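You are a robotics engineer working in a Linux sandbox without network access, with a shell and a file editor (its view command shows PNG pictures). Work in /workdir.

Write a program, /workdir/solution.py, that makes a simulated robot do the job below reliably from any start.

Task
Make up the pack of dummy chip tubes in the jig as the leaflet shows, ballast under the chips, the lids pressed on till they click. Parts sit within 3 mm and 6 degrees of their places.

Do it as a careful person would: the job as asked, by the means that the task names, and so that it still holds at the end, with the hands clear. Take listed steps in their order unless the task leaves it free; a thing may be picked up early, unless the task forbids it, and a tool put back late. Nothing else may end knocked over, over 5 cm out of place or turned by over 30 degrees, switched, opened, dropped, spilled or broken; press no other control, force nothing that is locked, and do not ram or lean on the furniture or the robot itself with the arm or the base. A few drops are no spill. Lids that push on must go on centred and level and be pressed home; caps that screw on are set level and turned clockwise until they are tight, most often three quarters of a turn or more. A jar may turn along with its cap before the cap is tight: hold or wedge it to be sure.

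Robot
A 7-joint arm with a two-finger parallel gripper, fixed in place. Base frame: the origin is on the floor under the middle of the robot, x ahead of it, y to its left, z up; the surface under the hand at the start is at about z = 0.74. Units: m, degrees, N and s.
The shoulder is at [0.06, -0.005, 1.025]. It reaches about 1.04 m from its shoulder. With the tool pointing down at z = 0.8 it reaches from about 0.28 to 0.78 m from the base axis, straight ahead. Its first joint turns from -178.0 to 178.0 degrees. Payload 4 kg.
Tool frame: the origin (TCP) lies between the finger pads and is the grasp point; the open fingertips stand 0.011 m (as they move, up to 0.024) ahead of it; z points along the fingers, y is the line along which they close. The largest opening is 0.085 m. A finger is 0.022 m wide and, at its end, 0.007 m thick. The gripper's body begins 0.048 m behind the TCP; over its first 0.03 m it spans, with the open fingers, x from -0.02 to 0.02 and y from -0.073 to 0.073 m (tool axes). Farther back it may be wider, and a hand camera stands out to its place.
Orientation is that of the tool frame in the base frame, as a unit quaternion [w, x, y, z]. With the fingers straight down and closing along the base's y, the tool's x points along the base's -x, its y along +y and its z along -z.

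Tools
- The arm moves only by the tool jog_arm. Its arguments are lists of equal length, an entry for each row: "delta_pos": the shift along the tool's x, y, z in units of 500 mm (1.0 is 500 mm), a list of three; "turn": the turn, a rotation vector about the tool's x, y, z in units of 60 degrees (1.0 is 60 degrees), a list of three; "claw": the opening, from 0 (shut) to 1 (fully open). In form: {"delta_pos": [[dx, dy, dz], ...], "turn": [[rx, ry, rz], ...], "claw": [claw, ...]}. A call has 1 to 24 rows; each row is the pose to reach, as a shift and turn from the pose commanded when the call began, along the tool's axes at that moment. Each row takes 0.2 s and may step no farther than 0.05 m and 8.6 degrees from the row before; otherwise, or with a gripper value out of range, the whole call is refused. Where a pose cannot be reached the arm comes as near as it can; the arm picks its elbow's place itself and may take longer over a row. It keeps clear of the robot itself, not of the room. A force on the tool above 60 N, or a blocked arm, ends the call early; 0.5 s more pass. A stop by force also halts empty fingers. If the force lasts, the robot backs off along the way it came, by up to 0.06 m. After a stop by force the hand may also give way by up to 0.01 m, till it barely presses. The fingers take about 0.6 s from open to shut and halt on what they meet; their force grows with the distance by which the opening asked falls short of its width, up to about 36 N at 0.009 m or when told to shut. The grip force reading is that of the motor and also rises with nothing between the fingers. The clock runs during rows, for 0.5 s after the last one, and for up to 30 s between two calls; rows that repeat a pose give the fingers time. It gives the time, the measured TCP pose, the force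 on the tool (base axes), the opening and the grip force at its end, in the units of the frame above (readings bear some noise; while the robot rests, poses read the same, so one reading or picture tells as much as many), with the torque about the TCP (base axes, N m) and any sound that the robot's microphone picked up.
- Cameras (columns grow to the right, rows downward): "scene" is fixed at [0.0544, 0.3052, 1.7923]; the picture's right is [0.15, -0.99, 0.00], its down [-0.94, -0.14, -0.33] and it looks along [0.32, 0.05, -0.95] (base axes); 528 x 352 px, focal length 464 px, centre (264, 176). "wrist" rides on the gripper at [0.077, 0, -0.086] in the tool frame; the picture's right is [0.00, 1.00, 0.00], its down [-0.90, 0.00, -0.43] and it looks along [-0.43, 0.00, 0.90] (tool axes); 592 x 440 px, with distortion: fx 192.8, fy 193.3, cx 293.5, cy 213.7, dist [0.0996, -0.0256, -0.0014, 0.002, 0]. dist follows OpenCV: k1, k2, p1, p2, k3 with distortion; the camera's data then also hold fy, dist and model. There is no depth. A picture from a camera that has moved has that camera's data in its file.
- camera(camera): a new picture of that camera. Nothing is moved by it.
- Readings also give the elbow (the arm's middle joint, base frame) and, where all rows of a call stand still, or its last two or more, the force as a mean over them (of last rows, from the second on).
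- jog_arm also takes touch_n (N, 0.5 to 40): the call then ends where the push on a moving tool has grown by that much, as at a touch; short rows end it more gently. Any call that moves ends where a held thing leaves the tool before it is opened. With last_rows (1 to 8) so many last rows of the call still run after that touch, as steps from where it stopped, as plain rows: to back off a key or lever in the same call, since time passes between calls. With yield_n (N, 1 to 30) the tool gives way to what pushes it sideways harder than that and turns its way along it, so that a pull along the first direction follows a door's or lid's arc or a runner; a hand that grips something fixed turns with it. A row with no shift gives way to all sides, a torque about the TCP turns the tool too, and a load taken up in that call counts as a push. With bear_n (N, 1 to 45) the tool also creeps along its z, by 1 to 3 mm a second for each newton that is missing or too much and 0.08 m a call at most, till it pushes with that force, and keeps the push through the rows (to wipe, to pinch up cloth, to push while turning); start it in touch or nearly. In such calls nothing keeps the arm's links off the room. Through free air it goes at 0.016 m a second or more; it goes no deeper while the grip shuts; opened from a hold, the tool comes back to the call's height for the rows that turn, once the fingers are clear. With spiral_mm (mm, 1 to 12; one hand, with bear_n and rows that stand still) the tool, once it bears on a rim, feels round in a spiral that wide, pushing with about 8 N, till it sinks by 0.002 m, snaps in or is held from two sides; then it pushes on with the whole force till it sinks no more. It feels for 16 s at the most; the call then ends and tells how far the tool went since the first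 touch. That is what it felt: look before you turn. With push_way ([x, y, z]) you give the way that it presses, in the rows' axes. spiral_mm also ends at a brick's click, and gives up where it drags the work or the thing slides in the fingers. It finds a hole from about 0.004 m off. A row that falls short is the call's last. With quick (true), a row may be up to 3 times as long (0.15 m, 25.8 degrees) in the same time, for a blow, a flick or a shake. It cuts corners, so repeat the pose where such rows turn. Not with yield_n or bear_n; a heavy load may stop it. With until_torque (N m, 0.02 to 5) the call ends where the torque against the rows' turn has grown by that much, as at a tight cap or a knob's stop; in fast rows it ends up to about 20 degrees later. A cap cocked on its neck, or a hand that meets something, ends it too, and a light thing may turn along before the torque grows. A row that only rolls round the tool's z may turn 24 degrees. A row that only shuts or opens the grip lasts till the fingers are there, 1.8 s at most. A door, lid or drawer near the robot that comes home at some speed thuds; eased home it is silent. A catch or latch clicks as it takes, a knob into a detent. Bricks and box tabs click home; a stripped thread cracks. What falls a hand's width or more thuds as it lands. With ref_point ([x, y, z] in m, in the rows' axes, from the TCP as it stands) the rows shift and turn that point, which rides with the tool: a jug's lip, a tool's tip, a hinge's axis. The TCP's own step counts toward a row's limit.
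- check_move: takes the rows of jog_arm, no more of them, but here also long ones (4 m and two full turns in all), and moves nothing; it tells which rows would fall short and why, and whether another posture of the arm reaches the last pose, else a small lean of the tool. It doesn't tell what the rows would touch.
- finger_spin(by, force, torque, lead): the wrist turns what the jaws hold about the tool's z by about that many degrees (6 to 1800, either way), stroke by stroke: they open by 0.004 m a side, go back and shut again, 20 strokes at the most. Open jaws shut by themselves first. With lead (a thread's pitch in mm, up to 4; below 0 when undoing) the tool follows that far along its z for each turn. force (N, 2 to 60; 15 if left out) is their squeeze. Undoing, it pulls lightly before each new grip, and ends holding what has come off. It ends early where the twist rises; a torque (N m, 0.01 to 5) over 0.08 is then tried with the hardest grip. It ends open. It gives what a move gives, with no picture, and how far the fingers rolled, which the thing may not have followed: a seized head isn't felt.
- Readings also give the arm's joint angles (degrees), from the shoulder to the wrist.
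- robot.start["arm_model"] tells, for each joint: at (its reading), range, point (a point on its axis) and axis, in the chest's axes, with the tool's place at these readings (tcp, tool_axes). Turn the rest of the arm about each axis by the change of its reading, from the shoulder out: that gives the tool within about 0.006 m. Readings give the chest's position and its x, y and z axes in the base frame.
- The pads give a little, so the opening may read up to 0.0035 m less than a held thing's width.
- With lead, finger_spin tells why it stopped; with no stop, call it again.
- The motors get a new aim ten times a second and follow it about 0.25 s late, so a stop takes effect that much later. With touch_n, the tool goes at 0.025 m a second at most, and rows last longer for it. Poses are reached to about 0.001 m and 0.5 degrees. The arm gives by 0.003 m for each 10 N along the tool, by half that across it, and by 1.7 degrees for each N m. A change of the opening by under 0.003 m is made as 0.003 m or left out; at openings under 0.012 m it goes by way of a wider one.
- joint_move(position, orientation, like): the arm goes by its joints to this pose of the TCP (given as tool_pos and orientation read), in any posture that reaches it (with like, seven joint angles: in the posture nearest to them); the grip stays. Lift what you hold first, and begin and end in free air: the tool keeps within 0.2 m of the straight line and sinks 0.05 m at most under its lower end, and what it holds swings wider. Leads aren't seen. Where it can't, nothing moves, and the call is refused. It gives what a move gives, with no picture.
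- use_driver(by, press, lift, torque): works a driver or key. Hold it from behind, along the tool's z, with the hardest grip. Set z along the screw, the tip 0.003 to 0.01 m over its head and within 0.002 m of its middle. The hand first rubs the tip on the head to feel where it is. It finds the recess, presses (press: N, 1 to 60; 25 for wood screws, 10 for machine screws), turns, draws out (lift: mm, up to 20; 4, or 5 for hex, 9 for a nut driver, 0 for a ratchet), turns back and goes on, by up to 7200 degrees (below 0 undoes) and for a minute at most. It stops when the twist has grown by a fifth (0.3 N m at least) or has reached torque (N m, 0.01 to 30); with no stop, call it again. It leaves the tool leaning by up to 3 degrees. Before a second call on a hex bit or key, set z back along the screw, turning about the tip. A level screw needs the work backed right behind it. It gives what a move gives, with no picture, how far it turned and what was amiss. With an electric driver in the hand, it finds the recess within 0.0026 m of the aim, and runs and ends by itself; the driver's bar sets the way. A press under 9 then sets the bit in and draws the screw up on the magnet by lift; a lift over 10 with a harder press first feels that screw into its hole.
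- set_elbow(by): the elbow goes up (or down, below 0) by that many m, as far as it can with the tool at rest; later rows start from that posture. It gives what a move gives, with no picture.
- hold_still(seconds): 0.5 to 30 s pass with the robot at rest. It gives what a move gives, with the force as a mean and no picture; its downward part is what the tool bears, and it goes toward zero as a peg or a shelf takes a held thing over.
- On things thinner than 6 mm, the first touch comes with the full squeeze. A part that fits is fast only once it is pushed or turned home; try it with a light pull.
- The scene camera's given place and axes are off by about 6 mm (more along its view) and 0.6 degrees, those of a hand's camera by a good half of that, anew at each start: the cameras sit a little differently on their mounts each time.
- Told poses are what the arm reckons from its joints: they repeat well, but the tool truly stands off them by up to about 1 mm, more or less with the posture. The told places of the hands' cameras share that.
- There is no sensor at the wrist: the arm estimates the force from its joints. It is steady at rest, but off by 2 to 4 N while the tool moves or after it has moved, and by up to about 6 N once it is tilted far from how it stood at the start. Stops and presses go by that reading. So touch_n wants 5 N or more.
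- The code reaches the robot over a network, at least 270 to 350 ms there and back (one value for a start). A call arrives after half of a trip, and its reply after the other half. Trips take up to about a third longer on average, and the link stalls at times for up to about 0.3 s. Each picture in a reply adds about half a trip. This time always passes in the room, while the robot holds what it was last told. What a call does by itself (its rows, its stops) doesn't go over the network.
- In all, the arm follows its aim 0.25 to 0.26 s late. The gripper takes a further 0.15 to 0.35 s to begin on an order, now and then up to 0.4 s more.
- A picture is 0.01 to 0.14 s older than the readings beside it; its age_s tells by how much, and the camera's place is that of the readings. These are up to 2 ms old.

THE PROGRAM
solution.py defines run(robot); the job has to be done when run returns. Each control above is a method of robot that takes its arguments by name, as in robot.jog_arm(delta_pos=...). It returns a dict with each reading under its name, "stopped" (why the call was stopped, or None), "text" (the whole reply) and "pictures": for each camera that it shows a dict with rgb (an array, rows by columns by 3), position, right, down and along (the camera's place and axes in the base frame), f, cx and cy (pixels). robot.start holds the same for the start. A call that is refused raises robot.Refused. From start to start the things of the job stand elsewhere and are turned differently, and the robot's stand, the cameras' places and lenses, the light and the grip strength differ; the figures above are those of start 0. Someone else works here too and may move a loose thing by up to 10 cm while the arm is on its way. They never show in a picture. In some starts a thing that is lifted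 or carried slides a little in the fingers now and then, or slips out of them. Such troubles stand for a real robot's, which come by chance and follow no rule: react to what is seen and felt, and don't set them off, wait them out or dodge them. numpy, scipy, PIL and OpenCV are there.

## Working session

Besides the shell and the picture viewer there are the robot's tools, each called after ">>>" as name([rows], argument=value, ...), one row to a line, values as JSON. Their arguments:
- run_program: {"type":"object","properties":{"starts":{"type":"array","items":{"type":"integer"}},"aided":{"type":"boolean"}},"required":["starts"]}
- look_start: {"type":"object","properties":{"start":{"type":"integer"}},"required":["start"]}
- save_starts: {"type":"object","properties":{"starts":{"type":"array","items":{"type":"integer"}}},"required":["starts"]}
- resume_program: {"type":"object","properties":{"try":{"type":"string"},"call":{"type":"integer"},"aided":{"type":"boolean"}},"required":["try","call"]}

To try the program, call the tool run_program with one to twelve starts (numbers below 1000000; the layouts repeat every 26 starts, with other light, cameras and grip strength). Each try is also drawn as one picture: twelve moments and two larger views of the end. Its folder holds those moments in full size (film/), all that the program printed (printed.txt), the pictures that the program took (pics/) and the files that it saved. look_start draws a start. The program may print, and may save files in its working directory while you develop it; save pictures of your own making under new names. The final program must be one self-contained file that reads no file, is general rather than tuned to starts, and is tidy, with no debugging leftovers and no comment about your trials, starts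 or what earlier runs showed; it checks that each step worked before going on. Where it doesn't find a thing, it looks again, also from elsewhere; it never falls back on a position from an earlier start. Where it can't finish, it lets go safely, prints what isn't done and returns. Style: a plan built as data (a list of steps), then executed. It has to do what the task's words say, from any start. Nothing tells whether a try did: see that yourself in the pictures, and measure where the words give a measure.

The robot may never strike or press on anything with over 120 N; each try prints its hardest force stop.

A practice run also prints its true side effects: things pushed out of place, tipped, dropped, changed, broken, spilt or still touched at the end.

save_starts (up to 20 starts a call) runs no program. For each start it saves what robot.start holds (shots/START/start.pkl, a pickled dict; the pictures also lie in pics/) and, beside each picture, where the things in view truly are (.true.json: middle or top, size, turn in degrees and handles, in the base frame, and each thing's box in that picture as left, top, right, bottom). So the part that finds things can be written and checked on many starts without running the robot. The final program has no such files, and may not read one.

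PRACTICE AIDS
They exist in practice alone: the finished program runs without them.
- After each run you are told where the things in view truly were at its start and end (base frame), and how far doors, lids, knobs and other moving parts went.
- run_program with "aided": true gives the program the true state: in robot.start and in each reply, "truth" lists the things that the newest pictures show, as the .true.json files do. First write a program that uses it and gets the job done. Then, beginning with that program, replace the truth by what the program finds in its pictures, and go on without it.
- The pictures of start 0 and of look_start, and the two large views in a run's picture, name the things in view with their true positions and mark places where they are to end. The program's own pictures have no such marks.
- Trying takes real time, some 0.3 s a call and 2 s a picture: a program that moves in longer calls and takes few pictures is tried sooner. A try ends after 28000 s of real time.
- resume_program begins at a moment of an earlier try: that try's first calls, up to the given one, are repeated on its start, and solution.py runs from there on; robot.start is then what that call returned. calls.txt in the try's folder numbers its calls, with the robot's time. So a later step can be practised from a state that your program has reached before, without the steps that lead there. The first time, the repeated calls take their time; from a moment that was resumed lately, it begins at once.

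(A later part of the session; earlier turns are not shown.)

```bash
cd /workdir && ls src tmp runs && wc -l src/*.py && cat src/a_head.py src/b_arm.py
```

```text
runs:
002_start1
004_start0
005_start0
006_start0
007_start0
008_start15
008_start3
009_start0
009_start1
009_start12
009_start14
009_start15
009_start17
009_start18
009_start21
009_start25
009_start3
009_start5
009_start7
010_start0
010_start3
011_start1
011_start2
011_start4
011_start6
011_start8
011_start9
012_start9
013_start9
014_start9
015_start9
016_start9
017_start4
017_start6
017_start9
018_start4
018_start9
019_start10
019_start11
019_start12
019_start13
019_start14
019_start15
019_start16
019_start17
019_start18
019_start19
019_start5
019_start7

src:
a_head.py
b_arm.py
c_view.py
d_jig.py
e_parts.py
f_fit.py
f_plan.py
g_bench.py
h_job.py
z_dev.py

tmp:
a.png
b.png
base.py
cal.pkl
cal0.py
core.py
ed.py
ev.sh
exp_head.py
g.py
geo.py
jigs.pkl
jigs.py
ld.py
leaf.py
m0.png
m18.png
m9.png
mont.py
src_old
t_19.py
t_cal.py
t_det.py
t_hold.py
t_hold2.py
t_hold3.py
t_hv.py
t_look.py
t_plan.py
t_shape.py
t_sheet.py
t_shift.py
tr.py
v1.py
v2.py
x0.npy
  137 src/a_head.py
   74 src/b_arm.py
   88 src/c_view.py
   93 src/d_jig.py
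  173 src/e_parts.py
  132 src/f_fit.py
   38 src/f_plan.py
  185 src/g_bench.py
  354 src/h_job.py
   34 src/z_dev.py
 1308 total
"""Make up the pack of dummy chip tubes in the jig, as its leaflet shows."""
from collections import Counter
from contextlib import suppress
from dataclasses import dataclass, replace
from functools import cached_property, lru_cache
from itertools import product

import cv2
import numpy as np
from scipy.optimize import least_squares
from scipy.spatial.transform import Rotation

# Lengths are in metres, angles in degrees, heights in the base frame.
TABLE = 0.74
JIG_TOP, JIG_HALF = 0.757, (0.125, 0.043)
SCREWS = np.array([[u, v] for u in (0.112, -0.112) for v in (0.030, -0.030)])
PITCH = 0.074
SOCKET_FLOOR, TUBE_FLOOR, TUBE_TOP = 0.748, 0.752, 0.843
CARRIER_HALF, PLATE, HOLE, RIB_HALF = (0.104, 0.029), 0.004, 0.024, (0.005, 0.02)
SHEET_HALF, SHEET_HEIGHT, SHEET_LEAN, SHEET_DEPTH = 0.21, 0.265, 0.16, 0.2
WORK_AREA = (0.56, 0.32)
CARRY_LEVEL, HIGH = 0.868, 1.06
LEAN_RANGE, MOST_ROLL = (-46, 59), 26

SHOULDER, ARM_REACH, HAND_LENGTH = np.array([0.06, 0.0, 1.025]), (0.27, 0.722), 0.31
FULL_OPENING = 0.085
EASY_JOINTS = [25, 15, 0, 85, 0, 80, 0]
CAMERA_AT = np.array([0.077, 0.0, -0.087])
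CAMERA_AXES = np.array([[0, 1, 0], [-0.9026, 0, -0.4305], [-0.4305, 0, 0.9026]])
UP = np.array([0.0, 0.0, 1.0])


class Trouble(Exception):
    """The job cannot go on."""


class Mishap(Exception):
    """A step went wrong, but may work after a fresh look."""


# ---------------------------------------------------------------- geometry

def heading(angle):
    return np.array([np.cos(np.radians(angle)), np.sin(np.radians(angle))])


def bearing(v):
    return float(np.degrees(np.arctan2(v[1], v[0])))


def wrap(angle, period=360):
    return (angle + period / 2) % period - period / 2


def spin(angle):
    """The matrix of a turn in the plane."""
    c, s = heading(angle)
    return np.array([[c, -s], [s, c]])


def at_height(xy, z):
    xy = np.asarray(xy, float)
    return np.concatenate([xy, np.full(xy.shape[:-1] + (1,), z)], -1)


def turned(order, *angles):
    return Rotation.from_euler(order, angles, degrees=True).as_matrix()


@dataclass(frozen=True)
class Pose:
    """A pose of the tool. Its camera side faces yaw; lean swings the fingers that way, roll aside."""
    pos: np.ndarray
    yaw: float
    lean: float = 0.0
    roll: float = 0.0

    @classmethod
    def of(cls, pos, axes):
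        x, y, z = axes.T
        return cls(pos, bearing(x), bearing([np.hypot(*x[:2]), x[2]]), bearing([-z[2], -y[2]]))

    @cached_property
    def axes(self):
        return turned("ZYX", self.yaw, -self.lean, 180 + self.roll)

    @property
    def twist(self):
        """Roughly the angle of the last joint."""
        return wrap(self.yaw - bearing(self.pos))

    def shifted(self, by):
        return replace(self, pos=self.pos + by)

    def with_z(self, z):
        return replace(self, pos=at_height(self.pos[:2], z))

    def in_reach(self, spare=0.0):
        wrist = self.pos - HAND_LENGTH * self.axes[:, 2]
        return ARM_REACH[0] < np.linalg.norm(wrist - SHOULDER) < ARM_REACH[1] - spare


def line(a, b, step=0.04):
    """Poses from a (left out) to b, straight and without winding the wrist past its end."""
    turns = np.array([wrap(bearing(b.pos) - bearing(a.pos)) + b.twist - a.twist,
                      b.lean - a.lean, b.roll - a.roll])
    most = np.hypot(abs(turns[0]) + abs(turns[2]), turns[1])
    count = max(np.linalg.norm(b.pos - a.pos) / step, most / 8, 1)
    return [Pose(a.pos + t * (b.pos - a.pos), *((a.yaw, a.lean, a.roll) + t * turns))
            for t in np.linspace(0, 1, int(np.ceil(count)) + 1)[1:]]


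def tip_ahead(gap):
    """How far the fingertips stand ahead of the TCP at this opening."""
    return np.sqrt(0.0571 ** 2 - (gap / 2 - 0.0054) ** 2) - 0.0324


def hand_pieces(gap):
    """The hand as convex clouds of points in the tool frame."""
    tip, y = tip_ahead(gap), gap / 2

    def piece(front, back, spacing):
        """Between two sections, each given as (x from, x to, y from, y to, z)."""
        steps = lambda a, b: np.linspace(a, b, int(np.ceil(abs(b - a) / spacing)) + 1)
        sections = np.linspace(front, back, len(steps(front[4], back[4])))
        return np.array([[a, b, z] for x0, x1, y0, y1, z in sections
                         for a in steps(x0, x1) for b in steps(y0, y1)])

    pad = (-0.011, 0.011, y, y + 0.0135, tip - 0.0375)
    knuckle = (-0.014, 0.014, y - 0.004, y + 0.031, tip - 0.052)
    finger = [piece((-0.011, 0.011, y, y + 0.007, tip), pad, 0.008), piece(pad, knuckle, 0.012),
              piece((-0.02, 0.02, 0, y + 0.031, -0.048), (-0.02, 0.02, 0, 0.073, -0.085), 0.015)]
    palm = piece((-0.037, 0.037, -0.037, 0.037, -0.07), (-0.055, 0.04, -0.04, 0.04, -0.12), 0.02)
    camera = piece((0.06, 0.102, -0.02, 0.02, -0.077), (0.04, 0.102, -0.045, 0.045, -0.17), 0.02)
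    wrist = piece((-0.04, 0.04, -0.04, 0.04, -0.16), (-0.045, 0.045, -0.045, 0.045, -0.35), 0.045)
    return finger + [points * (1, -1, 1) for points in finger] + [palm, camera, wrist]


# ---------------------------------------------------------------- the arm

class Arm:
    """Moves the tool by absolute poses and keeps the newest readings."""

    def __init__(self, robot):
        self.robot, self.read = robot, robot.start
        self.gap = FULL_OPENING
        self.heard, self.cramped = "", True
        self._take_pose_as_aim()

    @property
    def pos(self):
        return np.array(self.read["tool_pos"])

    @property
    def axes(self):
        return Rotation.from_quat(np.roll(self.read["orientation"], -1)).as_matrix()

    def _take_pose_as_aim(self):
        self.aim = Pose.of(self.pos, self.axes)

    def follow(self, poses, **options):
        """Run through the poses. False if the move was stopped or fell short."""
        for first in range(0, len(poses), 24):
            rows, back = poses[first:first + 24], self.aim.axes.T
            self.read = self.robot.jog_arm(
                delta_pos=[(back @ (p.pos - self.aim.pos) / 0.5).tolist() for p in rows],
                turn=[(Rotation.from_matrix(back @ p.axes).as_rotvec(degrees=True) / 60).tolist()
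                      for p in rows],
                claw=[self.gap / FULL_OPENING] * len(rows), **options)
            self.heard += str(self.read.get("heard", ""))
            if self.read["stopped"]:
                self._resume_on(np.array([self.aim.pos] + [p.pos for p in rows]), rows[-1])
                return False
            if "touch_n" not in options and not self._is_near(rows[-1], 0.015, 6):
                self.cramped = True
                self._take_pose_as_aim()
                return False
            self.aim = rows[-1]
        return True

    def _is_near(self, pose, distance, angle):
        turn = Rotation.from_matrix(self.axes.T @ pose.axes).magnitude()
        return np.linalg.norm(pose.pos - self.pos) < distance and np.degrees(turn) < angle

    def _resume_on(self, track, goal):
        """After a stop on a straight move, the aim lies on its line, as far as the tool got."""
        way = track[-1] - track[0]
        foot = track[0] + way * ((self.pos - track[0]) @ way) / max(way @ way, 1e-9)
        if self._is_near(replace(goal, pos=foot), 0.004, 1.5):
            self.aim = replace(goal, pos=foot)
        else:
            self._take_pose_as_aim()

    def move(self, goal, step=0.04, rest=0, **options):
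        return self.follow(line(self.aim, goal, step) + [goal] * rest, **options)

    def set_gap(self, gap):
        self.gap = float(np.clip(gap, 0, FULL_OPENING))
        return self.follow([self.aim] * 3)

    def unwind(self):
        """High over the table, take a posture in which every joint has room to move."""
        self.move(self.aim.with_z(1.1), 0.025)
        pose = Pose(at_height(0.45 * heading(EASY_JOINTS[0]), 1.1), EASY_JOINTS[0])
        orientation = np.roll(Rotation.from_matrix(pose.axes).as_quat(), 1)
        with suppress(self.robot.Refused):
            self.read = self.robot.joint_move(position=pose.pos.tolist(),
                                              orientation=orientation.tolist(), like=EASY_JOINTS)
            self._take_pose_as_aim()
        self.cramped = False
```

```bash
cd /workdir && cat src/c_view.py src/d_jig.py src/e_parts.py
```

```text
# ---------------------------------------------------------------- pictures

def soft(x, low, high):
    """A ramp from 0 at low to 1 at high."""
    return np.clip((x - low) / (high - low), 0, 1)


class View:
    """A picture with its camera. A wrist picture also has the tool's pose."""

    def __init__(self, picture, tool_pos=None, gap=FULL_OPENING, mount=np.zeros(6)):
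        self.picture, self.gap = picture, gap
        self.rgb = np.asarray(picture["rgb"], np.float32)
        self.log = np.log(self.rgb + 8)
        self.axes = np.array([picture[k] for k in ("right", "down", "along")], float)
        self.origin = np.array(picture["position"], float)
        self.tool_pos = tool_pos
        if tool_pos is not None:
            self.tool_axes = Rotation.from_matrix(self.axes.T @ CAMERA_AXES).as_matrix()
            self.remount(mount)

    def remount(self, mount):
        """Place the camera on the tool with a correction: shift in mm, turn in degrees."""
        self.origin = self.tool_pos + self.tool_axes @ (CAMERA_AT + mount[:3] / 1000)
        tweak = Rotation.from_rotvec(mount[3:], degrees=True).as_matrix()
        self.axes = tweak @ CAMERA_AXES @ self.tool_axes.T

    def project(self, points):
        """Pixels of points; those far outside the field of view land outside the picture."""
        c = self.picture
        q = (points - self.origin) @ self.axes.T
        depth = np.maximum(q[..., 2], 1e-4)
        x, y = np.clip(q[..., 0] / depth, -2, 2), np.clip(q[..., 1] / depth, -1.4, 1.4)
        k1, k2, p1, p2, k3 = c.get("dist", np.zeros(5))
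        r2 = x * x + y * y
        gain = 1 + r2 * (k1 + r2 * (k2 + r2 * k3))
        x, y = (x * gain + 2 * p1 * x * y + p2 * (r2 + 2 * x * x),
                y * gain + 2 * p2 * x * y + p1 * (r2 + 2 * y * y))
        pixels = np.stack([c["f"] * x + c["cx"], c.get("fy", c["f"]) * y + c["cy"]], -1)
        pixels[r2 > 3.3] = -100
        return pixels

    def sample(self, image, points):
        return pick(image, self.project(points))

    def shows(self, point):
        return self.sample(self.clear, point[None, None])[0, 0] > 0.9

    @cached_property
    def clear(self):
        """1 where the picture shows the room, 0 where it shows the hand."""
        mask = np.zeros(self.log.shape[:2], np.uint8)
        if self.tool_pos is not None:
            for points in hand_pieces(self.gap)[:-2]:
                pixels = self.project(self.tool_pos + points @ self.tool_axes.T)
                pixels = pixels[pixels[:, 0] > -100].astype(np.int32)
                if len(pixels):
                    cv2.fillConvexPoly(mask, cv2.convexHull(pixels), 1)
        return 1 - cv2.dilate(mask, np.ones((5, 5), np.uint8)).astype(np.float32)

    @cached_property
    def slopes(self):
        return [cv2.Sobel(self.rgb, -1, *order) / 8 for order in ((1, 0), (0, 1))]

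    def balance(self, jig):
        """Split the picture into lightness, redness and yellowness, each 0 for the table."""
        r, g, b = cv2.split(self.log)
        tones = cv2.merge([(r + g + b) / 3, r - g, g - b])
        table_points = at_height(grid(jig.xy, (0.5, 0.11), 0.01, jig.yaw), TABLE)
        seen = self.sample(self.clear, table_points) > 0.99
        samples = self.sample(tones, table_points)[seen] if seen.any() else tones.reshape(-1, 3)
        self.tones = tones - np.median(samples, 0)
        self.light, self.red, self.yellow = np.moveaxis(self.tones, -1, 0)
        return self


def pick(image, pixels):
    """The image's values at pixels (rows by columns of them); 0 outside it."""
    pixels = pixels.astype(np.float32)
    return cv2.remap(image, pixels[..., 0], pixels[..., 1], cv2.INTER_LINEAR)


def grid(centre, half, cell, yaw=0.0):
    """A square mesh of points in the plane, reaching half[0] along yaw and half[1] across."""
    u, v = [np.arange(-round(h / cell), round(h / cell) + 1) * cell for h in half]
    return centre + np.stack(np.meshgrid(u, v, indexing="ij"), -1) @ spin(yaw).T


# ---------------------------------------------------------------- finding the jig

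@dataclass
class Site:
    """A place on the table with a direction."""
    xy: np.ndarray
    yaw: float

    def out(self, local):
        return self.xy + np.asarray(local) @ spin(self.yaw).T

    def local(self, xy):
        return (xy - self.xy) @ spin(self.yaw)


def spot_jig(view):
    """The best match of a lone wooden rectangle of the jig's size, and its score (0 to 1)."""
    cell = 0.004
    mesh = grid(np.array([0.5, 0.15]), (0.45, 0.65), cell)
    log = view.sample(view.log, at_height(mesh, JIG_TOP))
    red, blue = log[..., 0] - log[..., 1], log[..., 1] - log[..., 2]
    wood = (red > 0.03) & (red < 0.4) & (red + blue > 0.36) & (blue < 0.85) & (log[..., 0] > 4.5)
    best = (0.0, None)
    for yaw in range(0, 180, 2):
        local = np.abs(grid(np.zeros(2), (0.152, 0.152), cell) @ spin(yaw))
        inside = (local < JIG_HALF).all(-1)
        around = (local < np.add(JIG_HALF, 0.015)).all(-1) & ~inside
        kernel = inside / inside.sum() - around / around.sum()
        score = cv2.filter2D(wood.astype(np.float32), -1, kernel.astype(np.float32))
        peak = np.unravel_index(score.argmax(), score.shape)
        if score[peak] > best[0]:
            leftward = bearing(mesh[peak]) + 90
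            best = (float(score[peak]), Site(mesh[peak], leftward + wrap(yaw - leftward, 180)))
    return best


def spot_screws(view, jig):
    """Pixels of the jig's screw heads that show clearly, by their index in SCREWS."""
    cell = 0.001
    mesh = grid(jig.xy, (0.17, 0.09), cell, jig.yaw)
    warmth = view.log[..., 0] - view.log[..., 2]
    flat = view.sample(warmth, at_height(mesh, JIG_TOP))
    radius = np.linalg.norm(grid(np.zeros(2), (0.009, 0.009), cell), axis=-1)
    wood = cv2.erode(flat, ((radius > 0.0065) & (radius < 0.0085)).astype(np.uint8))
    spots = np.clip(wood - cv2.blur(flat, (5, 5)), 0, 0.3) * (wood > 0.25)
    spots = cv2.GaussianBlur(spots, (0, 0), 1.5)
    shifts = grid(np.zeros(2), (0.04, 0.04), cell)
    best, places = 0.0, []
    for yaw in np.arange(-6, 6.1, 0.5):
        local = shifts + (SCREWS @ spin(yaw).T)[:, None, None]
        score = sum(pick(spots, (p + (0.17, 0.09))[..., ::-1] / cell) for p in local)
        peak = np.unravel_index(score.argmax(), score.shape)
        if score[peak] > best:
            best, places = score[peak], jig.out(local[:, peak[0], peak[1]])
    found = {}
    for index, xy in enumerate(places):
        for _ in range(3):
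            patch = grid(xy, (0.008, 0.008), 0.0004)
            radius = np.linalg.norm(patch - xy, axis=-1)
            tone = view.sample(warmth, at_height(patch, JIG_TOP))
            ring = tone[(radius > 0.0062) & (radius < 0.0078)]
            contrast = np.median(ring) - tone[radius < 0.004].min()
            weight = soft(np.median(ring) - tone, 0.35 * contrast, 0.7 * contrast + 1e-3)
            weight *= radius < 0.006
            xy = xy + (weight[..., None] * (patch - xy)).sum((0, 1)) / (weight.sum() + 1e-6)
        if contrast > max(0.12, 1.6 * (np.median(ring) - ring.min())) and ring.min() > 0.2:
            found[index] = view.project(at_height(xy, JIG_TOP)[None])[0]
    return found if len(found) > 1 else {}


def calibrate(views, jig):
    """Fit the camera's mount and the jig's place to the screws; None if they don't agree."""
    sightings = [(view, spot_screws(view, jig)) for view in views]
    sightings = [(view, found) for view, found in sightings if found]
    if len(sightings) < 4:
        return None

    def misses(x):
        screws = at_height(Site(x[6:8] / 1000, x[8]).out(SCREWS), JIG_TOP)
        rows = []
        for view, found in sightings:
            view.remount(x[:6])
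            rows.append((view.project(screws[list(found)]) - list(found.values())).ravel())
        return np.concatenate(rows + [x[:3] / 20, x[3:6] / 2])

    fit = least_squares(misses, np.r_[np.zeros(6), jig.xy * 1000, jig.yaw])
    fit = least_squares(misses, fit.x, loss="cauchy", f_scale=0.3)
    good = np.abs(fit.fun[:-6]).reshape(-1, 2).max(1) < 0.6
    if good.sum() < 13:
        return None
    return fit.x[:6], Site(fit.x[6:8] / 1000, fit.x[8])


# ---------------------------------------------------------------- finding the parts

def grey(view):
    return soft(np.hypot(view.red, view.yellow), 0.3, 0.18)


def speckled(view):
    fine = view.light - cv2.GaussianBlur(view.light, (0, 0), 2)
    grain = np.sqrt(np.abs(cv2.cornerMinEigenVal(fine, 5)))
    return soft(grain, 0.012, 0.03) * grey(view)


@dataclass(frozen=True)
class Kind:
    """A sort of part: its size, how to grip it, and which pixels look like it (0 to 1)."""
    name: str
    radius: float
    height: float
    wall: float
    grip_depth: float
    squeeze: float
    looks: object


TUBE = Kind("tube", 0.0225, 0.095, 0.0015, 0.030, 0.004,
            lambda v: soft(v.light, -0.1, -0.4) * soft(v.red + v.yellow, -0.01, 0.07) * grey(v))
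PINK = Kind("pink sleeve", 0.0255, 0.068, 0.002, 0.025, 0.004,
            lambda v: soft(v.red, 0.25, 0.45) * soft(v.yellow, -0.08, -0.2))
GREEN = replace(PINK, name="green sleeve",
                looks=lambda v: soft(v.red, -0.15, -0.3) * soft(v.yellow, 0.1, 0.25))
BLUE = replace(PINK, name="blue sleeve",
               looks=lambda v: soft(v.red, -0.08, -0.2) * soft(v.yellow, -0.15, -0.3))
BALLAST = Kind("ballast", 0.0195, 0.050, 0, 0.014, 0.010, speckled)
CHIPS = Kind("chip stack", 0.0195, 0.036, 0, 0.012, 0.004,
             lambda v: soft(v.yellow, 0.42, 0.58) * soft(v.red, 0.5, 0.35))
LID = Kind("lid", 0.026, 0.016, 0, 0.012, 0.004, lambda v: soft(v.light, -0.05, -0.25) * grey(v))
CARRIER = Kind("carrier", RIB_HALF[0], 0.028, 0, 0.014, 0.006,
               lambda v: soft(v.red, 0.3, 0.5) * soft(np.abs(v.yellow - 0.04), 0.25, 0.15))
SLEEVES = (PINK, GREEN, BLUE)

CELL = 0.002


@dataclass(frozen=True, eq=False)
class Part:
    """A part, by the middle of its foot. Its top is tilted from the upright toward yaw."""
    kind: Kind
    foot: np.ndarray
    yaw: float = 0.0
    tilt: float = 0.0

    @classmethod
    def about(cls, kind, middle, yaw, tilt):
        return cls(kind, middle - turned("ZY", yaw, tilt)[:, 2] * kind.height / 2, yaw, tilt)

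    @cached_property
    def axes(self):
        return turned("ZY", self.yaw, self.tilt)

    @property
    def middle(self):
        return self.foot + self.axes[:, 2] * self.kind.height / 2

    @property
    def xy(self):
        return self.middle[:2]

    def out(self, local):
        return self.foot + np.asarray(local) @ self.axes.T

    def local(self, points):
        return (points - self.foot) @ self.axes


def roundness(image, radius):
    """How well the edges in a flat image line up with a circle about each cell (up to 1)."""
    du, dv = [cv2.Sobel(image, -1, *order).reshape(*image.shape[:2], -1) / 8
              for order in ((0, 1), (1, 0))]
    uu, vv, uv = (du * du).sum(-1), (dv * dv).sum(-1), (du * dv).sum(-1)
    strength = uu + vv + 0.03 ** 2
    offsets = grid(np.zeros(2), (radius + 0.006,) * 2, CELL)
    ring = np.exp(-((np.linalg.norm(offsets, axis=-1) - radius) / 0.002) ** 2)
    double = 2 * np.arctan2(offsets[..., 1], offsets[..., 0])
    return (cv2.filter2D((uu - vv) / strength, -1, ring * np.cos(double) / ring.sum())
            + cv2.filter2D(2 * uv / strength, -1, ring * np.sin(double) / ring.sum()))


def disc_mean(image, inner, outer):
    distance = np.linalg.norm(grid(np.zeros(2), (outer, outer), CELL), axis=-1)
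    ring = (distance >= inner) & (distance <= outer)
    return cv2.filter2D(image, -1, ring / ring.sum())


def round_scores(views, kind, mesh):
    """How much each cell looks like the middle of a standing part, over all the views."""
    total, weights = 0.0, 0.3
    tops = at_height(mesh, TABLE + kind.height)
    for view in views:
        pixels = view.project(tops)
        looks = pick(kind.looks(view), pixels)
        fill = disc_mean(looks, 0.7 * kind.radius if kind.wall else 0, 0.88 * kind.radius)
        seen = disc_mean(pick(view.clear, pixels), 0, kind.radius + 0.004) > 0.97
        weight = seen * soft(np.linalg.norm(tops - view.origin, axis=-1), 0.6, 0.3)
        if kind is BALLAST:
            outline = fill - disc_mean(looks, kind.radius + 0.004, kind.radius + 0.01)
        else:
            outline = roundness(pick(view.tones, pixels), kind.radius - kind.wall / 2)
        total = total + weight * fill * outline
        weights = weights + weight
    return total / weights


def peaks(scores, mesh, least):
    """Scores and places of the local maxima, the best first."""
    tops = (scores >= cv2.dilate(scores, np.ones((19, 19), np.uint8))) & (scores > least)
    return sorted(zip(scores[tops], mesh[tops]), key=lambda peak: -peak[0])


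def spot_carrier(views, mesh, yaw):
    """The score, place and direction of the best match of the carrier's plate."""
    total, weights = 0.0, 0.3
    for view in views:
        pixels = view.project(at_height(mesh, TABLE + PLATE))
        weight = pick(view.clear, pixels)
        total, weights = total + weight * pick(CARRIER.looks(view), pixels), weights + weight
    matches = []
    for turn in range(0, 180, 3):
        local = np.abs(grid(np.zeros(2), (0.12, 0.12), CELL) @ spin(turn))
        hole = np.hypot(np.minimum(local[..., 0], np.abs(local[..., 0] - PITCH)), local[..., 1]) < HOLE
        plate = (local < CARRIER_HALF).all(-1) & ~hole
        air = (local < np.add(CARRIER_HALF, 0.01)).all(-1) & ~plate
        scores = cv2.filter2D(total / weights, -1, plate / plate.sum() - air / air.sum())
        matches.append((scores.max(), mesh.reshape(-1, 2)[scores.argmax()], yaw + turn))
    return max(matches, key=lambda match: match[0])


def spot_sheet(views, jig):
    """The middle of the leaflet's foot, which stands behind the jig and leans away from it."""
    def step_up(inside, outside):
        total, weights = 0.0, 1.0
        for view in views:
            a, b = view.project(inside), view.project(outside)
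            weight = pick(view.clear, a) * pick(view.clear, b)
            total = total + weight * np.clip(pick(view.light, a) - pick(view.light, b), -0.2, 0.2)
            weights = weights + weight
        return (total / weights).mean(1)

    def on_sheet(site, u, rise):
        u, rise = np.broadcast_arrays(u, rise)
        xy = site.out(np.stack([u, -rise * SHEET_LEAN / SHEET_HEIGHT], -1))
        return np.concatenate([xy, TABLE + rise[..., None]], -1)

    u = np.linspace(-0.13, 0.13, 27)
    sites = [Site(jig.out([0, -back]), jig.yaw + turn)
             for back in np.arange(0.07, 0.3, 0.003) for turn in np.arange(-18, 19, 1.5)]
    foot = sites[step_up(np.array([on_sheet(site, u, 0.004) for site in sites]),
                         np.array([at_height(site.out(np.c_[u, 0 * u + 0.004]), TABLE)
                                   for site in sites])).argmax()]
    shifts, rise = np.arange(-0.2, 0.2, 0.003)[:, None], np.linspace(0.005, 0.12, 24)
    sides = sum(step_up(on_sheet(foot, shifts + side * (SHEET_HALF - 0.004), rise),
                        on_sheet(foot, shifts + side * (SHEET_HALF + 0.004), rise)) for side in (1, -1))
    return Site(foot.out([shifts[sides.argmax(), 0], 0]), foot.yaw)


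def bare_table(views, mesh):
    """Which cells show plain table in at least one view."""
    bare = np.zeros(mesh.shape[:2], bool)
    for view in views:
        plain = (np.abs(view.light) < 0.33) & (np.hypot(view.red, view.yellow) < 0.07)
        plain = cv2.medianBlur((plain * view.clear * (1 - speckled(view))).astype(np.float32), 5)
        bare |= view.sample(plain, at_height(mesh, TABLE)) > 0.9
    return bare
```

```bash
cd /workdir && cat src/f_fit.py src/f_plan.py src/g_bench.py
```

```text
# ---------------------------------------------------------------- fitting outlines

def arc(radius, z, angles):
    return at_height(radius * heading(np.asarray(angles, float)).T, z)


def can_edges(kind, eye):
    """Curves that a round part shows to an eye, both given from the middle of its foot."""
    facing, away = bearing(eye), np.linalg.norm(eye[:2])
    foot_radius = 0.0255 if kind is TUBE else kind.radius
    around = np.arange(0, 361, 7.5)
    curves = [arc(kind.radius, kind.height, around)]
    if kind.wall:
        curves.append(arc(kind.radius - kind.wall, kind.height, around))
    if away > 1.5 * kind.radius:
        half = np.degrees(np.arccos(kind.radius / away))
        curves.append(arc(foot_radius, 0, facing + np.linspace(-half, half, 20)))
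        heights = np.arange(0.004, kind.height, 0.005)
        curves += [arc(kind.radius, 0, [facing + side]) + np.outer(heights, UP) for side in (-half, half)]
    return curves


def carrier_edges(eye):
    """Curves that the carrier shows to an eye, both given from the middle of its underside."""
    def outline(xy, outward):
        wall_shows = ((eye[:2] - xy) * outward).sum(-1) > 0
        return [at_height(run, 0 if shows else PLATE) for run, shows in
                zip(np.stack([xy[:-1], xy[1:]], 1), wall_shows)]

    ring, along = heading(np.arange(0, 361, 10.0)).T, np.linspace(-0.075, 0.075, 26)
    curves = []
    for u in (-PITCH, 0, PITCH):
        curves += outline((u, 0) + HOLE * ring, -ring)
    for side in (1, -1):
        curves += outline(np.c_[along, 0 * along + side * CARRIER_HALF[1]], (0, side))
    return curves


def edges(kind, eye):
    return carrier_edges(eye) if kind is CARRIER else can_edges(kind, eye)


def fit_edges(views, curves_in, place, reach):
    """Fit a pose to the edges in the views; gives the pose and the share of edges that match.

    curves_in(view) gives curves in the thing's own frame, place(points, pose) takes them to the
    base frame, and each number of the pose is searched within its reach about 0.
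    """
    reach, pose = np.array(reach, float), np.zeros(len(reach))
    lattice = np.stack(np.meshgrid(*[np.linspace(-1, 1, 21)] * len(reach)), -1).reshape(-1, len(reach))
    offsets = np.arange(-120, 121) / 4
    for span in (reach, reach / 4, reach / 16):
        profiles, slopes = [], []
        for view in views:
            curves = curves_in(view)
            points = np.concatenate([(c[1:] + c[:-1]) / 2 for c in curves])
            along = np.concatenate([c[1:] - c[:-1] for c in curves])
            pixels = view.project(place(points, pose))
            tangent = view.project(place(points + along / 4, pose)) - pixels
            normal = tangent[:, ::-1] * (1, -1) / (np.linalg.norm(tangent, axis=1)[:, None] + 1e-9)
            lines = pixels[:, None] + offsets[:, None] * normal[:, None]
            du, dv = [pick(image, lines) for image in view.slopes]
            across = np.linalg.norm(du * normal[:, None, :1] + dv * normal[:, None, 1:], axis=-1)
            steepest = np.sqrt((du ** 2 + dv ** 2).sum(-1))
            nearby = cv2.dilate(steepest.astype(np.float32), np.ones((1, 17), np.uint8))
            shown = pick(view.clear, pixels[None])[0] > 0.5
            profiles.append(((across / (nearby + 1.5)) ** 3)[shown])
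            slopes.append(np.stack([((view.project(place(points, pose + step)) - pixels) * normal).sum(1)
                                    for step in np.diag(span / 10)], 1)[shown] * 10)
        profiles, slopes = np.concatenate(profiles), np.concatenate(slopes)
        if len(profiles) < 15:
            return pose, 0.0
        where = np.stack(np.broadcast_arrays(lattice @ slopes.T * 4 + 120, np.arange(len(slopes))), -1)
        scores = pick(profiles.astype(np.float32), where).mean(1)
        pose = pose + span * lattice[scores.argmax()]
    return pose, float(scores.max())


def fit_upright(views, part, reach, rise=0.0, turn=0.0):
    """The part as the views show it, and the match. The search spans these shifts and this turn."""
    spans = np.array([reach, reach, rise, turn])

    def moved(pose):
        change = np.zeros(4)
        change[spans > 0] = pose
        return replace(part, foot=part.foot + change[:3], yaw=part.yaw + change[3])

    def place(points, pose):
        return moved(pose).foot + points @ moved(pose).axes.T

    pose, match = fit_edges(views, lambda view: edges(part.kind, (view.origin - part.foot) @ part.axes),
                            place, spans[spans > 0])
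    return moved(pose), match


def likeness(view, part):
    """How far the face that a fitted part shows has its colours (0 to 1)."""
    kind, facing = part.kind, bearing((view.origin - part.foot) @ part.axes)
    if kind is CARRIER:
        face = at_height([[u, v] for u in (-0.05, -0.024, 0.024, 0.05) for v in (-0.025, 0.025)], PLATE)
    elif kind in SLEEVES:
        face = np.concatenate([arc(kind.radius, z, facing + np.arange(-50, 51, 10))
                               for z in np.linspace(0.5, 0.9, 5) * kind.height])
    else:
        face = arc(0.7 * kind.radius, kind.height, range(0, 360, 15))
    return float(view.sample(kind.looks(view), (part.foot + face @ part.axes.T)[None]).mean())


def edge_field(view):
    """For each pixel, the doubled direction of its edge, weighted by how it stands out."""
    du, dv = view.slopes
    uu, vv, uv = (du * du).sum(-1), (dv * dv).sum(-1), (du * dv).sum(-1)
    strength = uu + vv + cv2.GaussianBlur(uu + vv, (0, 0), 2) + 20
    return np.stack([uu - vv, 2 * uv], -1) / strength[..., None]


def slide_between(before, after, part):
    """How far a part, gripped in the first view, has slid out by the second; and the match."""
    outline = np.concatenate(edges(part.kind, (before.origin - part.foot) @ part.axes))
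    corners = before.project(part.foot + outline @ part.axes.T)
    mask = np.zeros(before.clear.shape, np.uint8)
    cv2.fillConvexPoly(mask, cv2.convexHull(corners[corners[:, 0] > -100].astype(np.int32)), 1)
    rows, columns = np.nonzero(cv2.dilate(mask, np.ones((3, 3), np.uint8)) * before.clear)
    slides = np.linspace(-0.015, 0.015, 121)
    top = part.foot + (PLATE if part.kind is CARRIER else part.kind.height) * UP
    shifts = before.project(top - np.outer(slides, UP)) - before.project(top[None])
    then = edge_field(before)[rows, columns]
    now = pick(edge_field(after), np.c_[columns, rows][None] + shifts[:, None] * (0, 1))
    matches = (now * then).sum((1, 2)) / np.sqrt((now ** 2).sum((1, 2)) * (then ** 2).sum() + 1e-9)
    return slides[matches.argmax()], float(matches.max())


# ---------------------------------------------------------------- the plan

@dataclass(frozen=True)
class Step:
    """Fit a part at a socket (1 is left, -1 right): its foot passes a rim and ends on a seat."""
    kind: Kind
    socket: int
    rim: float
    seat: float
    falls: bool = False

    @property
    def turn(self):
        """The tool's yaw at work, counted from the jig's."""
        return -90 if self.kind is CARRIER else 0

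    def __str__(self):
        return f"{self.kind.name} ({('middle', 'left', 'right')[self.socket]})"


SOCKETS = (1, 0, -1)
PLAN = ([Step(TUBE, socket, JIG_TOP, SOCKET_FLOOR) for socket in SOCKETS]
        + [Step(sleeve, socket, TUBE_TOP, JIG_TOP) for sleeve, socket in zip(SLEEVES, SOCKETS)]
        + [Step(BALLAST, socket, TUBE_TOP, TUBE_FLOOR, falls=True) for socket in SOCKETS]
        + [Step(CHIPS, socket, TUBE_TOP, TUBE_FLOOR + BALLAST.height, falls=True) for socket in SOCKETS]
        + [Step(CARRIER, 0, TUBE_TOP, JIG_TOP + PINK.height, falls=True)]
        + [Step(LID, socket, TUBE_TOP, TUBE_TOP - 0.012) for socket in SOCKETS])

# Sideways shifts with which a part is offered to its place, in turn.
NUDGES = [(0, 0), (0.0012, 0), (-0.0012, 0), (0, 0.0012), (0, -0.0012)]

# Where the camera is put: along and across the jig, then height, turn and lean, or lean alone.
JIG_VIEWS = [(0.12, 0.08, 1.0, -90, 35), (-0.12, 0.08, 1.0, -90, 35), (-0.06, 0, 0.93, -180, 0),
             (0.12, -0.02, 0.96, -90, 0), (0, -0.04, 0.92, -90, 0), (-0.02, -0.03, 0.96, -45, 0),
             (0.06, 0, 0.93, 0, 0)]
SURVEY_VIEWS = ([(u, 0.12, 10) for u in (0.36, 0.18, 0, -0.18, -0.36)]
                + [(u, -0.08, 20) for u in (-0.36, -0.18, 0, 0.18, 0.36)])

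# ---------------------------------------------------------------- the bench

def box_distance(site, half, top, points):
    flat = np.abs(site.local(points[..., :2])) - half
    return np.maximum(flat.max(-1), points[..., 2] - top)


def part_distance(part, points):
    """Roughly how far points lie outside a part, or the space under it."""
    kind, site = part.kind, Site(part.xy, part.yaw)
    if kind is CARRIER:
        ribs = [box_distance(Site(site.out([u, 0]), part.yaw), RIB_HALF, part.foot[2] + kind.height, points)
                for u in (PITCH / 2, -PITCH / 2)]
        return np.min(ribs + [box_distance(site, CARRIER_HALF, part.foot[2] + PLATE, points)], 0)
    if part.tilt:
        length, height = np.abs(spin(part.tilt)) @ (kind.radius, kind.height / 2)
        return box_distance(site, (length, kind.radius), part.middle[2] + height, points)
    return np.maximum(np.linalg.norm(points[..., :2] - part.xy, axis=-1) - kind.radius,
                      points[..., 2] - part.foot[2] - kind.height)


def hand_at(pose, gap):
    return pose.pos + hand_cloud(round(gap, 3)) @ pose.axes.T


@lru_cache
def hand_cloud(gap):
    return np.concatenate(hand_pieces(gap))


@dataclass(frozen=True)
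class Grasp:
    """A way to grip a part; turn and lean are the tool's yaw and lean in the part's own frame."""
    part: Part
    turn: float
    lean: float
    gap: float
    rib: int = 0

    @cached_property
    def pose(self):
        kind, (cos, sin) = self.part.kind, heading(self.lean)
        high = max(kind.height - kind.grip_depth + 0.008, 0.004 + 0.008 * abs(cos) + 0.011 * abs(sin))
        contact = high if cos > 0.5 else kind.height - high if cos < -0.5 else kind.height / 2
        pose = Pose.of(self.part.out([self.rib * PITCH / 2, 0, contact]),
                       self.part.axes @ Pose(0, self.turn, self.lean).axes)
        return pose.shifted((0.008 - tip_ahead(2 * kind.radius)) * pose.axes[:, 2])

    @property
    def erects(self):
        """Whether the part can be set down upright from this grip."""
        return LEAN_RANGE[0] < self.lean < LEAN_RANGE[1]

    @property
    def is_straight(self):
        """Whether it is a grip from straight above on a standing part, as fitting needs it."""
        return self.lean == 0 and self.part.tilt == 0


def grasps_on(part):
    """The grasps that are worth rating."""
    outward = bearing(part.xy)
    if part.tilt % 180:
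        ways = [(turn + roll, wrap(lean + sign * part.tilt), 0) for turn, sign in ((0, 1), (180, -1))
                for roll in (0, 10, -10, 20, -20) for lean in (-42, -35, -20, 0, 15, 30, 48, 55)]
    elif part.tilt:
        ways = [(turn, lean - 180, 0) for turn in range(0, 360, 15) for lean in (48, 55)]
    else:
        turns = [(turn, rib) for turn in (90, -90) for rib in (1, -1)] if part.kind is CARRIER else [
            (outward - part.yaw + twist, 0) for twist in range(-120, 121, 10)]
        ways = [(turn, lean, rib) for turn, rib in turns for lean in (0, 10, 20, 30, 40, 50, 58)
                if lean == 0 or abs(wrap(part.yaw + turn - outward)) < 65]
    slacks = (0.013, 0.009, 0.005) if part.tilt else (0.009, 0.005)
    return [Grasp(part, turn, lean, 2 * (part.kind.radius + slack), rib)
            for turn, lean, rib in ways for slack in slacks]


class Bench:
    """What is known of the table: the jig, the leaflet, the parts and the free room."""

    def __init__(self, jig, sheet):
        self.jig, self.sheet = jig, sheet
        self.loose, self.fitted = [], []
        self.mesh = grid(jig.xy, WORK_AREA, CELL, jig.yaw)
        self.clutter = np.ones(self.mesh.shape[:2], np.float32)

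    def learn(self, views, wanted):
        """Find the loose parts anew; wanted tells how many there are of each kind."""
        bare = bare_table(views, self.mesh).astype(np.uint8)
        top = cv2.morphologyEx(cv2.morphologyEx(bare, cv2.MORPH_OPEN, np.ones((9, 9))),
                               cv2.MORPH_CLOSE, np.ones((81, 81)))
        self.loose = []
        fixed = self.distance(at_height(self.mesh, TABLE))
        standing_room = cv2.erode(top, np.ones((13, 13))) * (fixed > 0.012)
        found = []
        for kind in wanted:
            if kind is CARRIER:
                score, xy, yaw = spot_carrier(views, self.mesh, self.jig.yaw)
                found += [(1.0, Part(kind, at_height(xy, TABLE), yaw))] * int(score > 0.45)
                continue
            for score, xy in peaks(round_scores(views, kind, self.mesh) * standing_room, self.mesh, 0.2)[:6]:
                part = Part(kind, at_height(xy, TABLE))
                near = [view for view in views if view.shows(part.foot + kind.height * UP)]
                near.sort(key=lambda view: np.linalg.norm(view.origin - part.foot))
                part, match = fit_upright(near[:4], part, 0.008)
                found.append((score * match, part))
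        for merit, part in sorted(found, key=lambda item: -item[0]):
            missing = wanted[part.kind] > sum(other.kind is part.kind for other in self.loose)
            if missing and merit > 0.06 and self.distance(part.foot) > part.kind.radius - 0.008:
                self.loose.append(part)
        unknown = (bare == 0) & (self.distance(at_height(self.mesh, TABLE)) > 0.012)
        unknown = cv2.morphologyEx(unknown.astype(np.uint8), cv2.MORPH_OPEN, np.ones((5, 5)))
        self.clutter = cv2.distanceTransform(1 - unknown, cv2.DIST_L2, 5) * CELL

    def lacks(self, wanted):
        return bool(wanted - Counter(part.kind for part in self.loose))

    def shun(self, xy):
        """Keep away from a spot where something unknown was felt."""
        self.clutter = np.minimum(self.clutter, np.linalg.norm(self.mesh - xy, axis=-1) - 0.06,
                                  dtype=np.float32)

    def distance(self, points, but=None):
        """How far points lie from the jig, the leaflet and the parts."""
        u, v = np.moveaxis(self.sheet.local(points[..., :2]), -1, 0)
        rise = points[..., 2] - TABLE
        face = (rise * SHEET_LEAN + v * SHEET_HEIGHT) / np.hypot(SHEET_LEAN, SHEET_HEIGHT)
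        sheet = np.max([np.abs(u) - SHEET_HALF, face, rise - SHEET_HEIGHT, -v - SHEET_DEPTH], 0)
        parts = [part_distance(part, points) for part in self.loose + self.fitted if part is not but]
        return np.min([sheet, box_distance(self.jig, JIG_HALF, JIG_TOP, points)] + parts, 0)

    def clutter_distance(self, points):
        """How far points lie from strange low things and from the table's edge."""
        cells = (self.jig.local(points[:, :2]) + WORK_AREA)[:, ::-1] / CELL
        return np.maximum(pick(self.clutter, cells[None])[0], points[:, 2] - TABLE - 0.035)

    def rate(self, grasp):
        """How good a grasp is; None if the hand does not fit or reach."""
        pose = grasp.pose
        raised = pose.shifted((CARRY_LEVEL - TABLE) * UP)
        if not (pose.in_reach() and raised.in_reach() and abs(pose.twist) < 125
                and LEAN_RANGE[0] < pose.lean < LEAN_RANGE[1] and abs(pose.roll) < MOST_ROLL):
            return None
        points = hand_at(pose, grasp.gap)
        room = self.distance(points, but=grasp.part).min()
        if min(room, part_distance(grasp.part, points).min(), points[:, 2].min() - TABLE) < 0.002:
            return None
        slack = grasp.gap / 2 - grasp.part.kind.radius
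        sight = np.linspace(pose.pos, pose.pos + pose.axes @ CAMERA_AT, 15)
        hidden = self.distance(sight, but=grasp.part).min() < 0.012
        return (1000 * min(room, 0.007) + 200 * min(room, 0.02) + 400 * slack
                + 300 * min(self.clutter_distance(points).min(), 0.012)
                - 3 * hidden - 4 * (not grasp.is_straight) - 12 * (not grasp.erects)
                - abs(pose.lean) / 10 - abs(pose.roll) / 5 - abs(pose.twist - 30) / 100)

    def best_grasp(self, parts):
        """The best way to take one of these parts, or None."""
        rated = [(self.rate(grasp), grasp) for part in parts for grasp in grasps_on(part)]
        rated = [item for item in rated if item[0] is not None]
        return max(rated, key=lambda item: item[0])[1] if rated else None

    def free_place(self, grasp):
        """The grasp moved to a roomy place: its part upright, or else lying ready to be stood up."""
        kind = grasp.part.kind
        spots = at_height(self.mesh[::10, ::10].reshape(-1, 2), TABLE)
        size = CARRIER_HALF[0] if kind is CARRIER else kind.radius if grasp.erects else kind.height / 2
        room = np.minimum(self.distance(spots), self.clutter_distance(spots)) - max(size, kind.radius)
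        merit = np.minimum(room, 0.04) - 0.04 * np.linalg.norm(spots[:, :2] - grasp.part.xy, axis=1)
        for index in np.argsort(-merit):
            spot = spots[index]
            if room[index] < 0.012 or not Pose(spot + 0.23 * UP, 0).in_reach(0.005):
                continue
            for swing in sorted(range(-180, 180, 30), key=abs):
                yaw = bearing(spot) + grasp.pose.twist + swing
                if grasp.erects:
                    moved = replace(grasp, part=Part(kind, spot, yaw - grasp.turn))
                else:
                    turn = 0 if grasp.lean > 0 else 180
                    lying = Part.about(kind, spot + kind.radius * UP, yaw - turn, 90)
                    moved = replace(grasp, part=lying, turn=turn)
                if (self.rate(moved) or 0) > (8 if grasp.erects else -4):
                    if grasp.erects or getattr(self.best_grasp([moved.part]), "erects", False):
                        return moved
        raise Trouble("there is no free place on the table")
```

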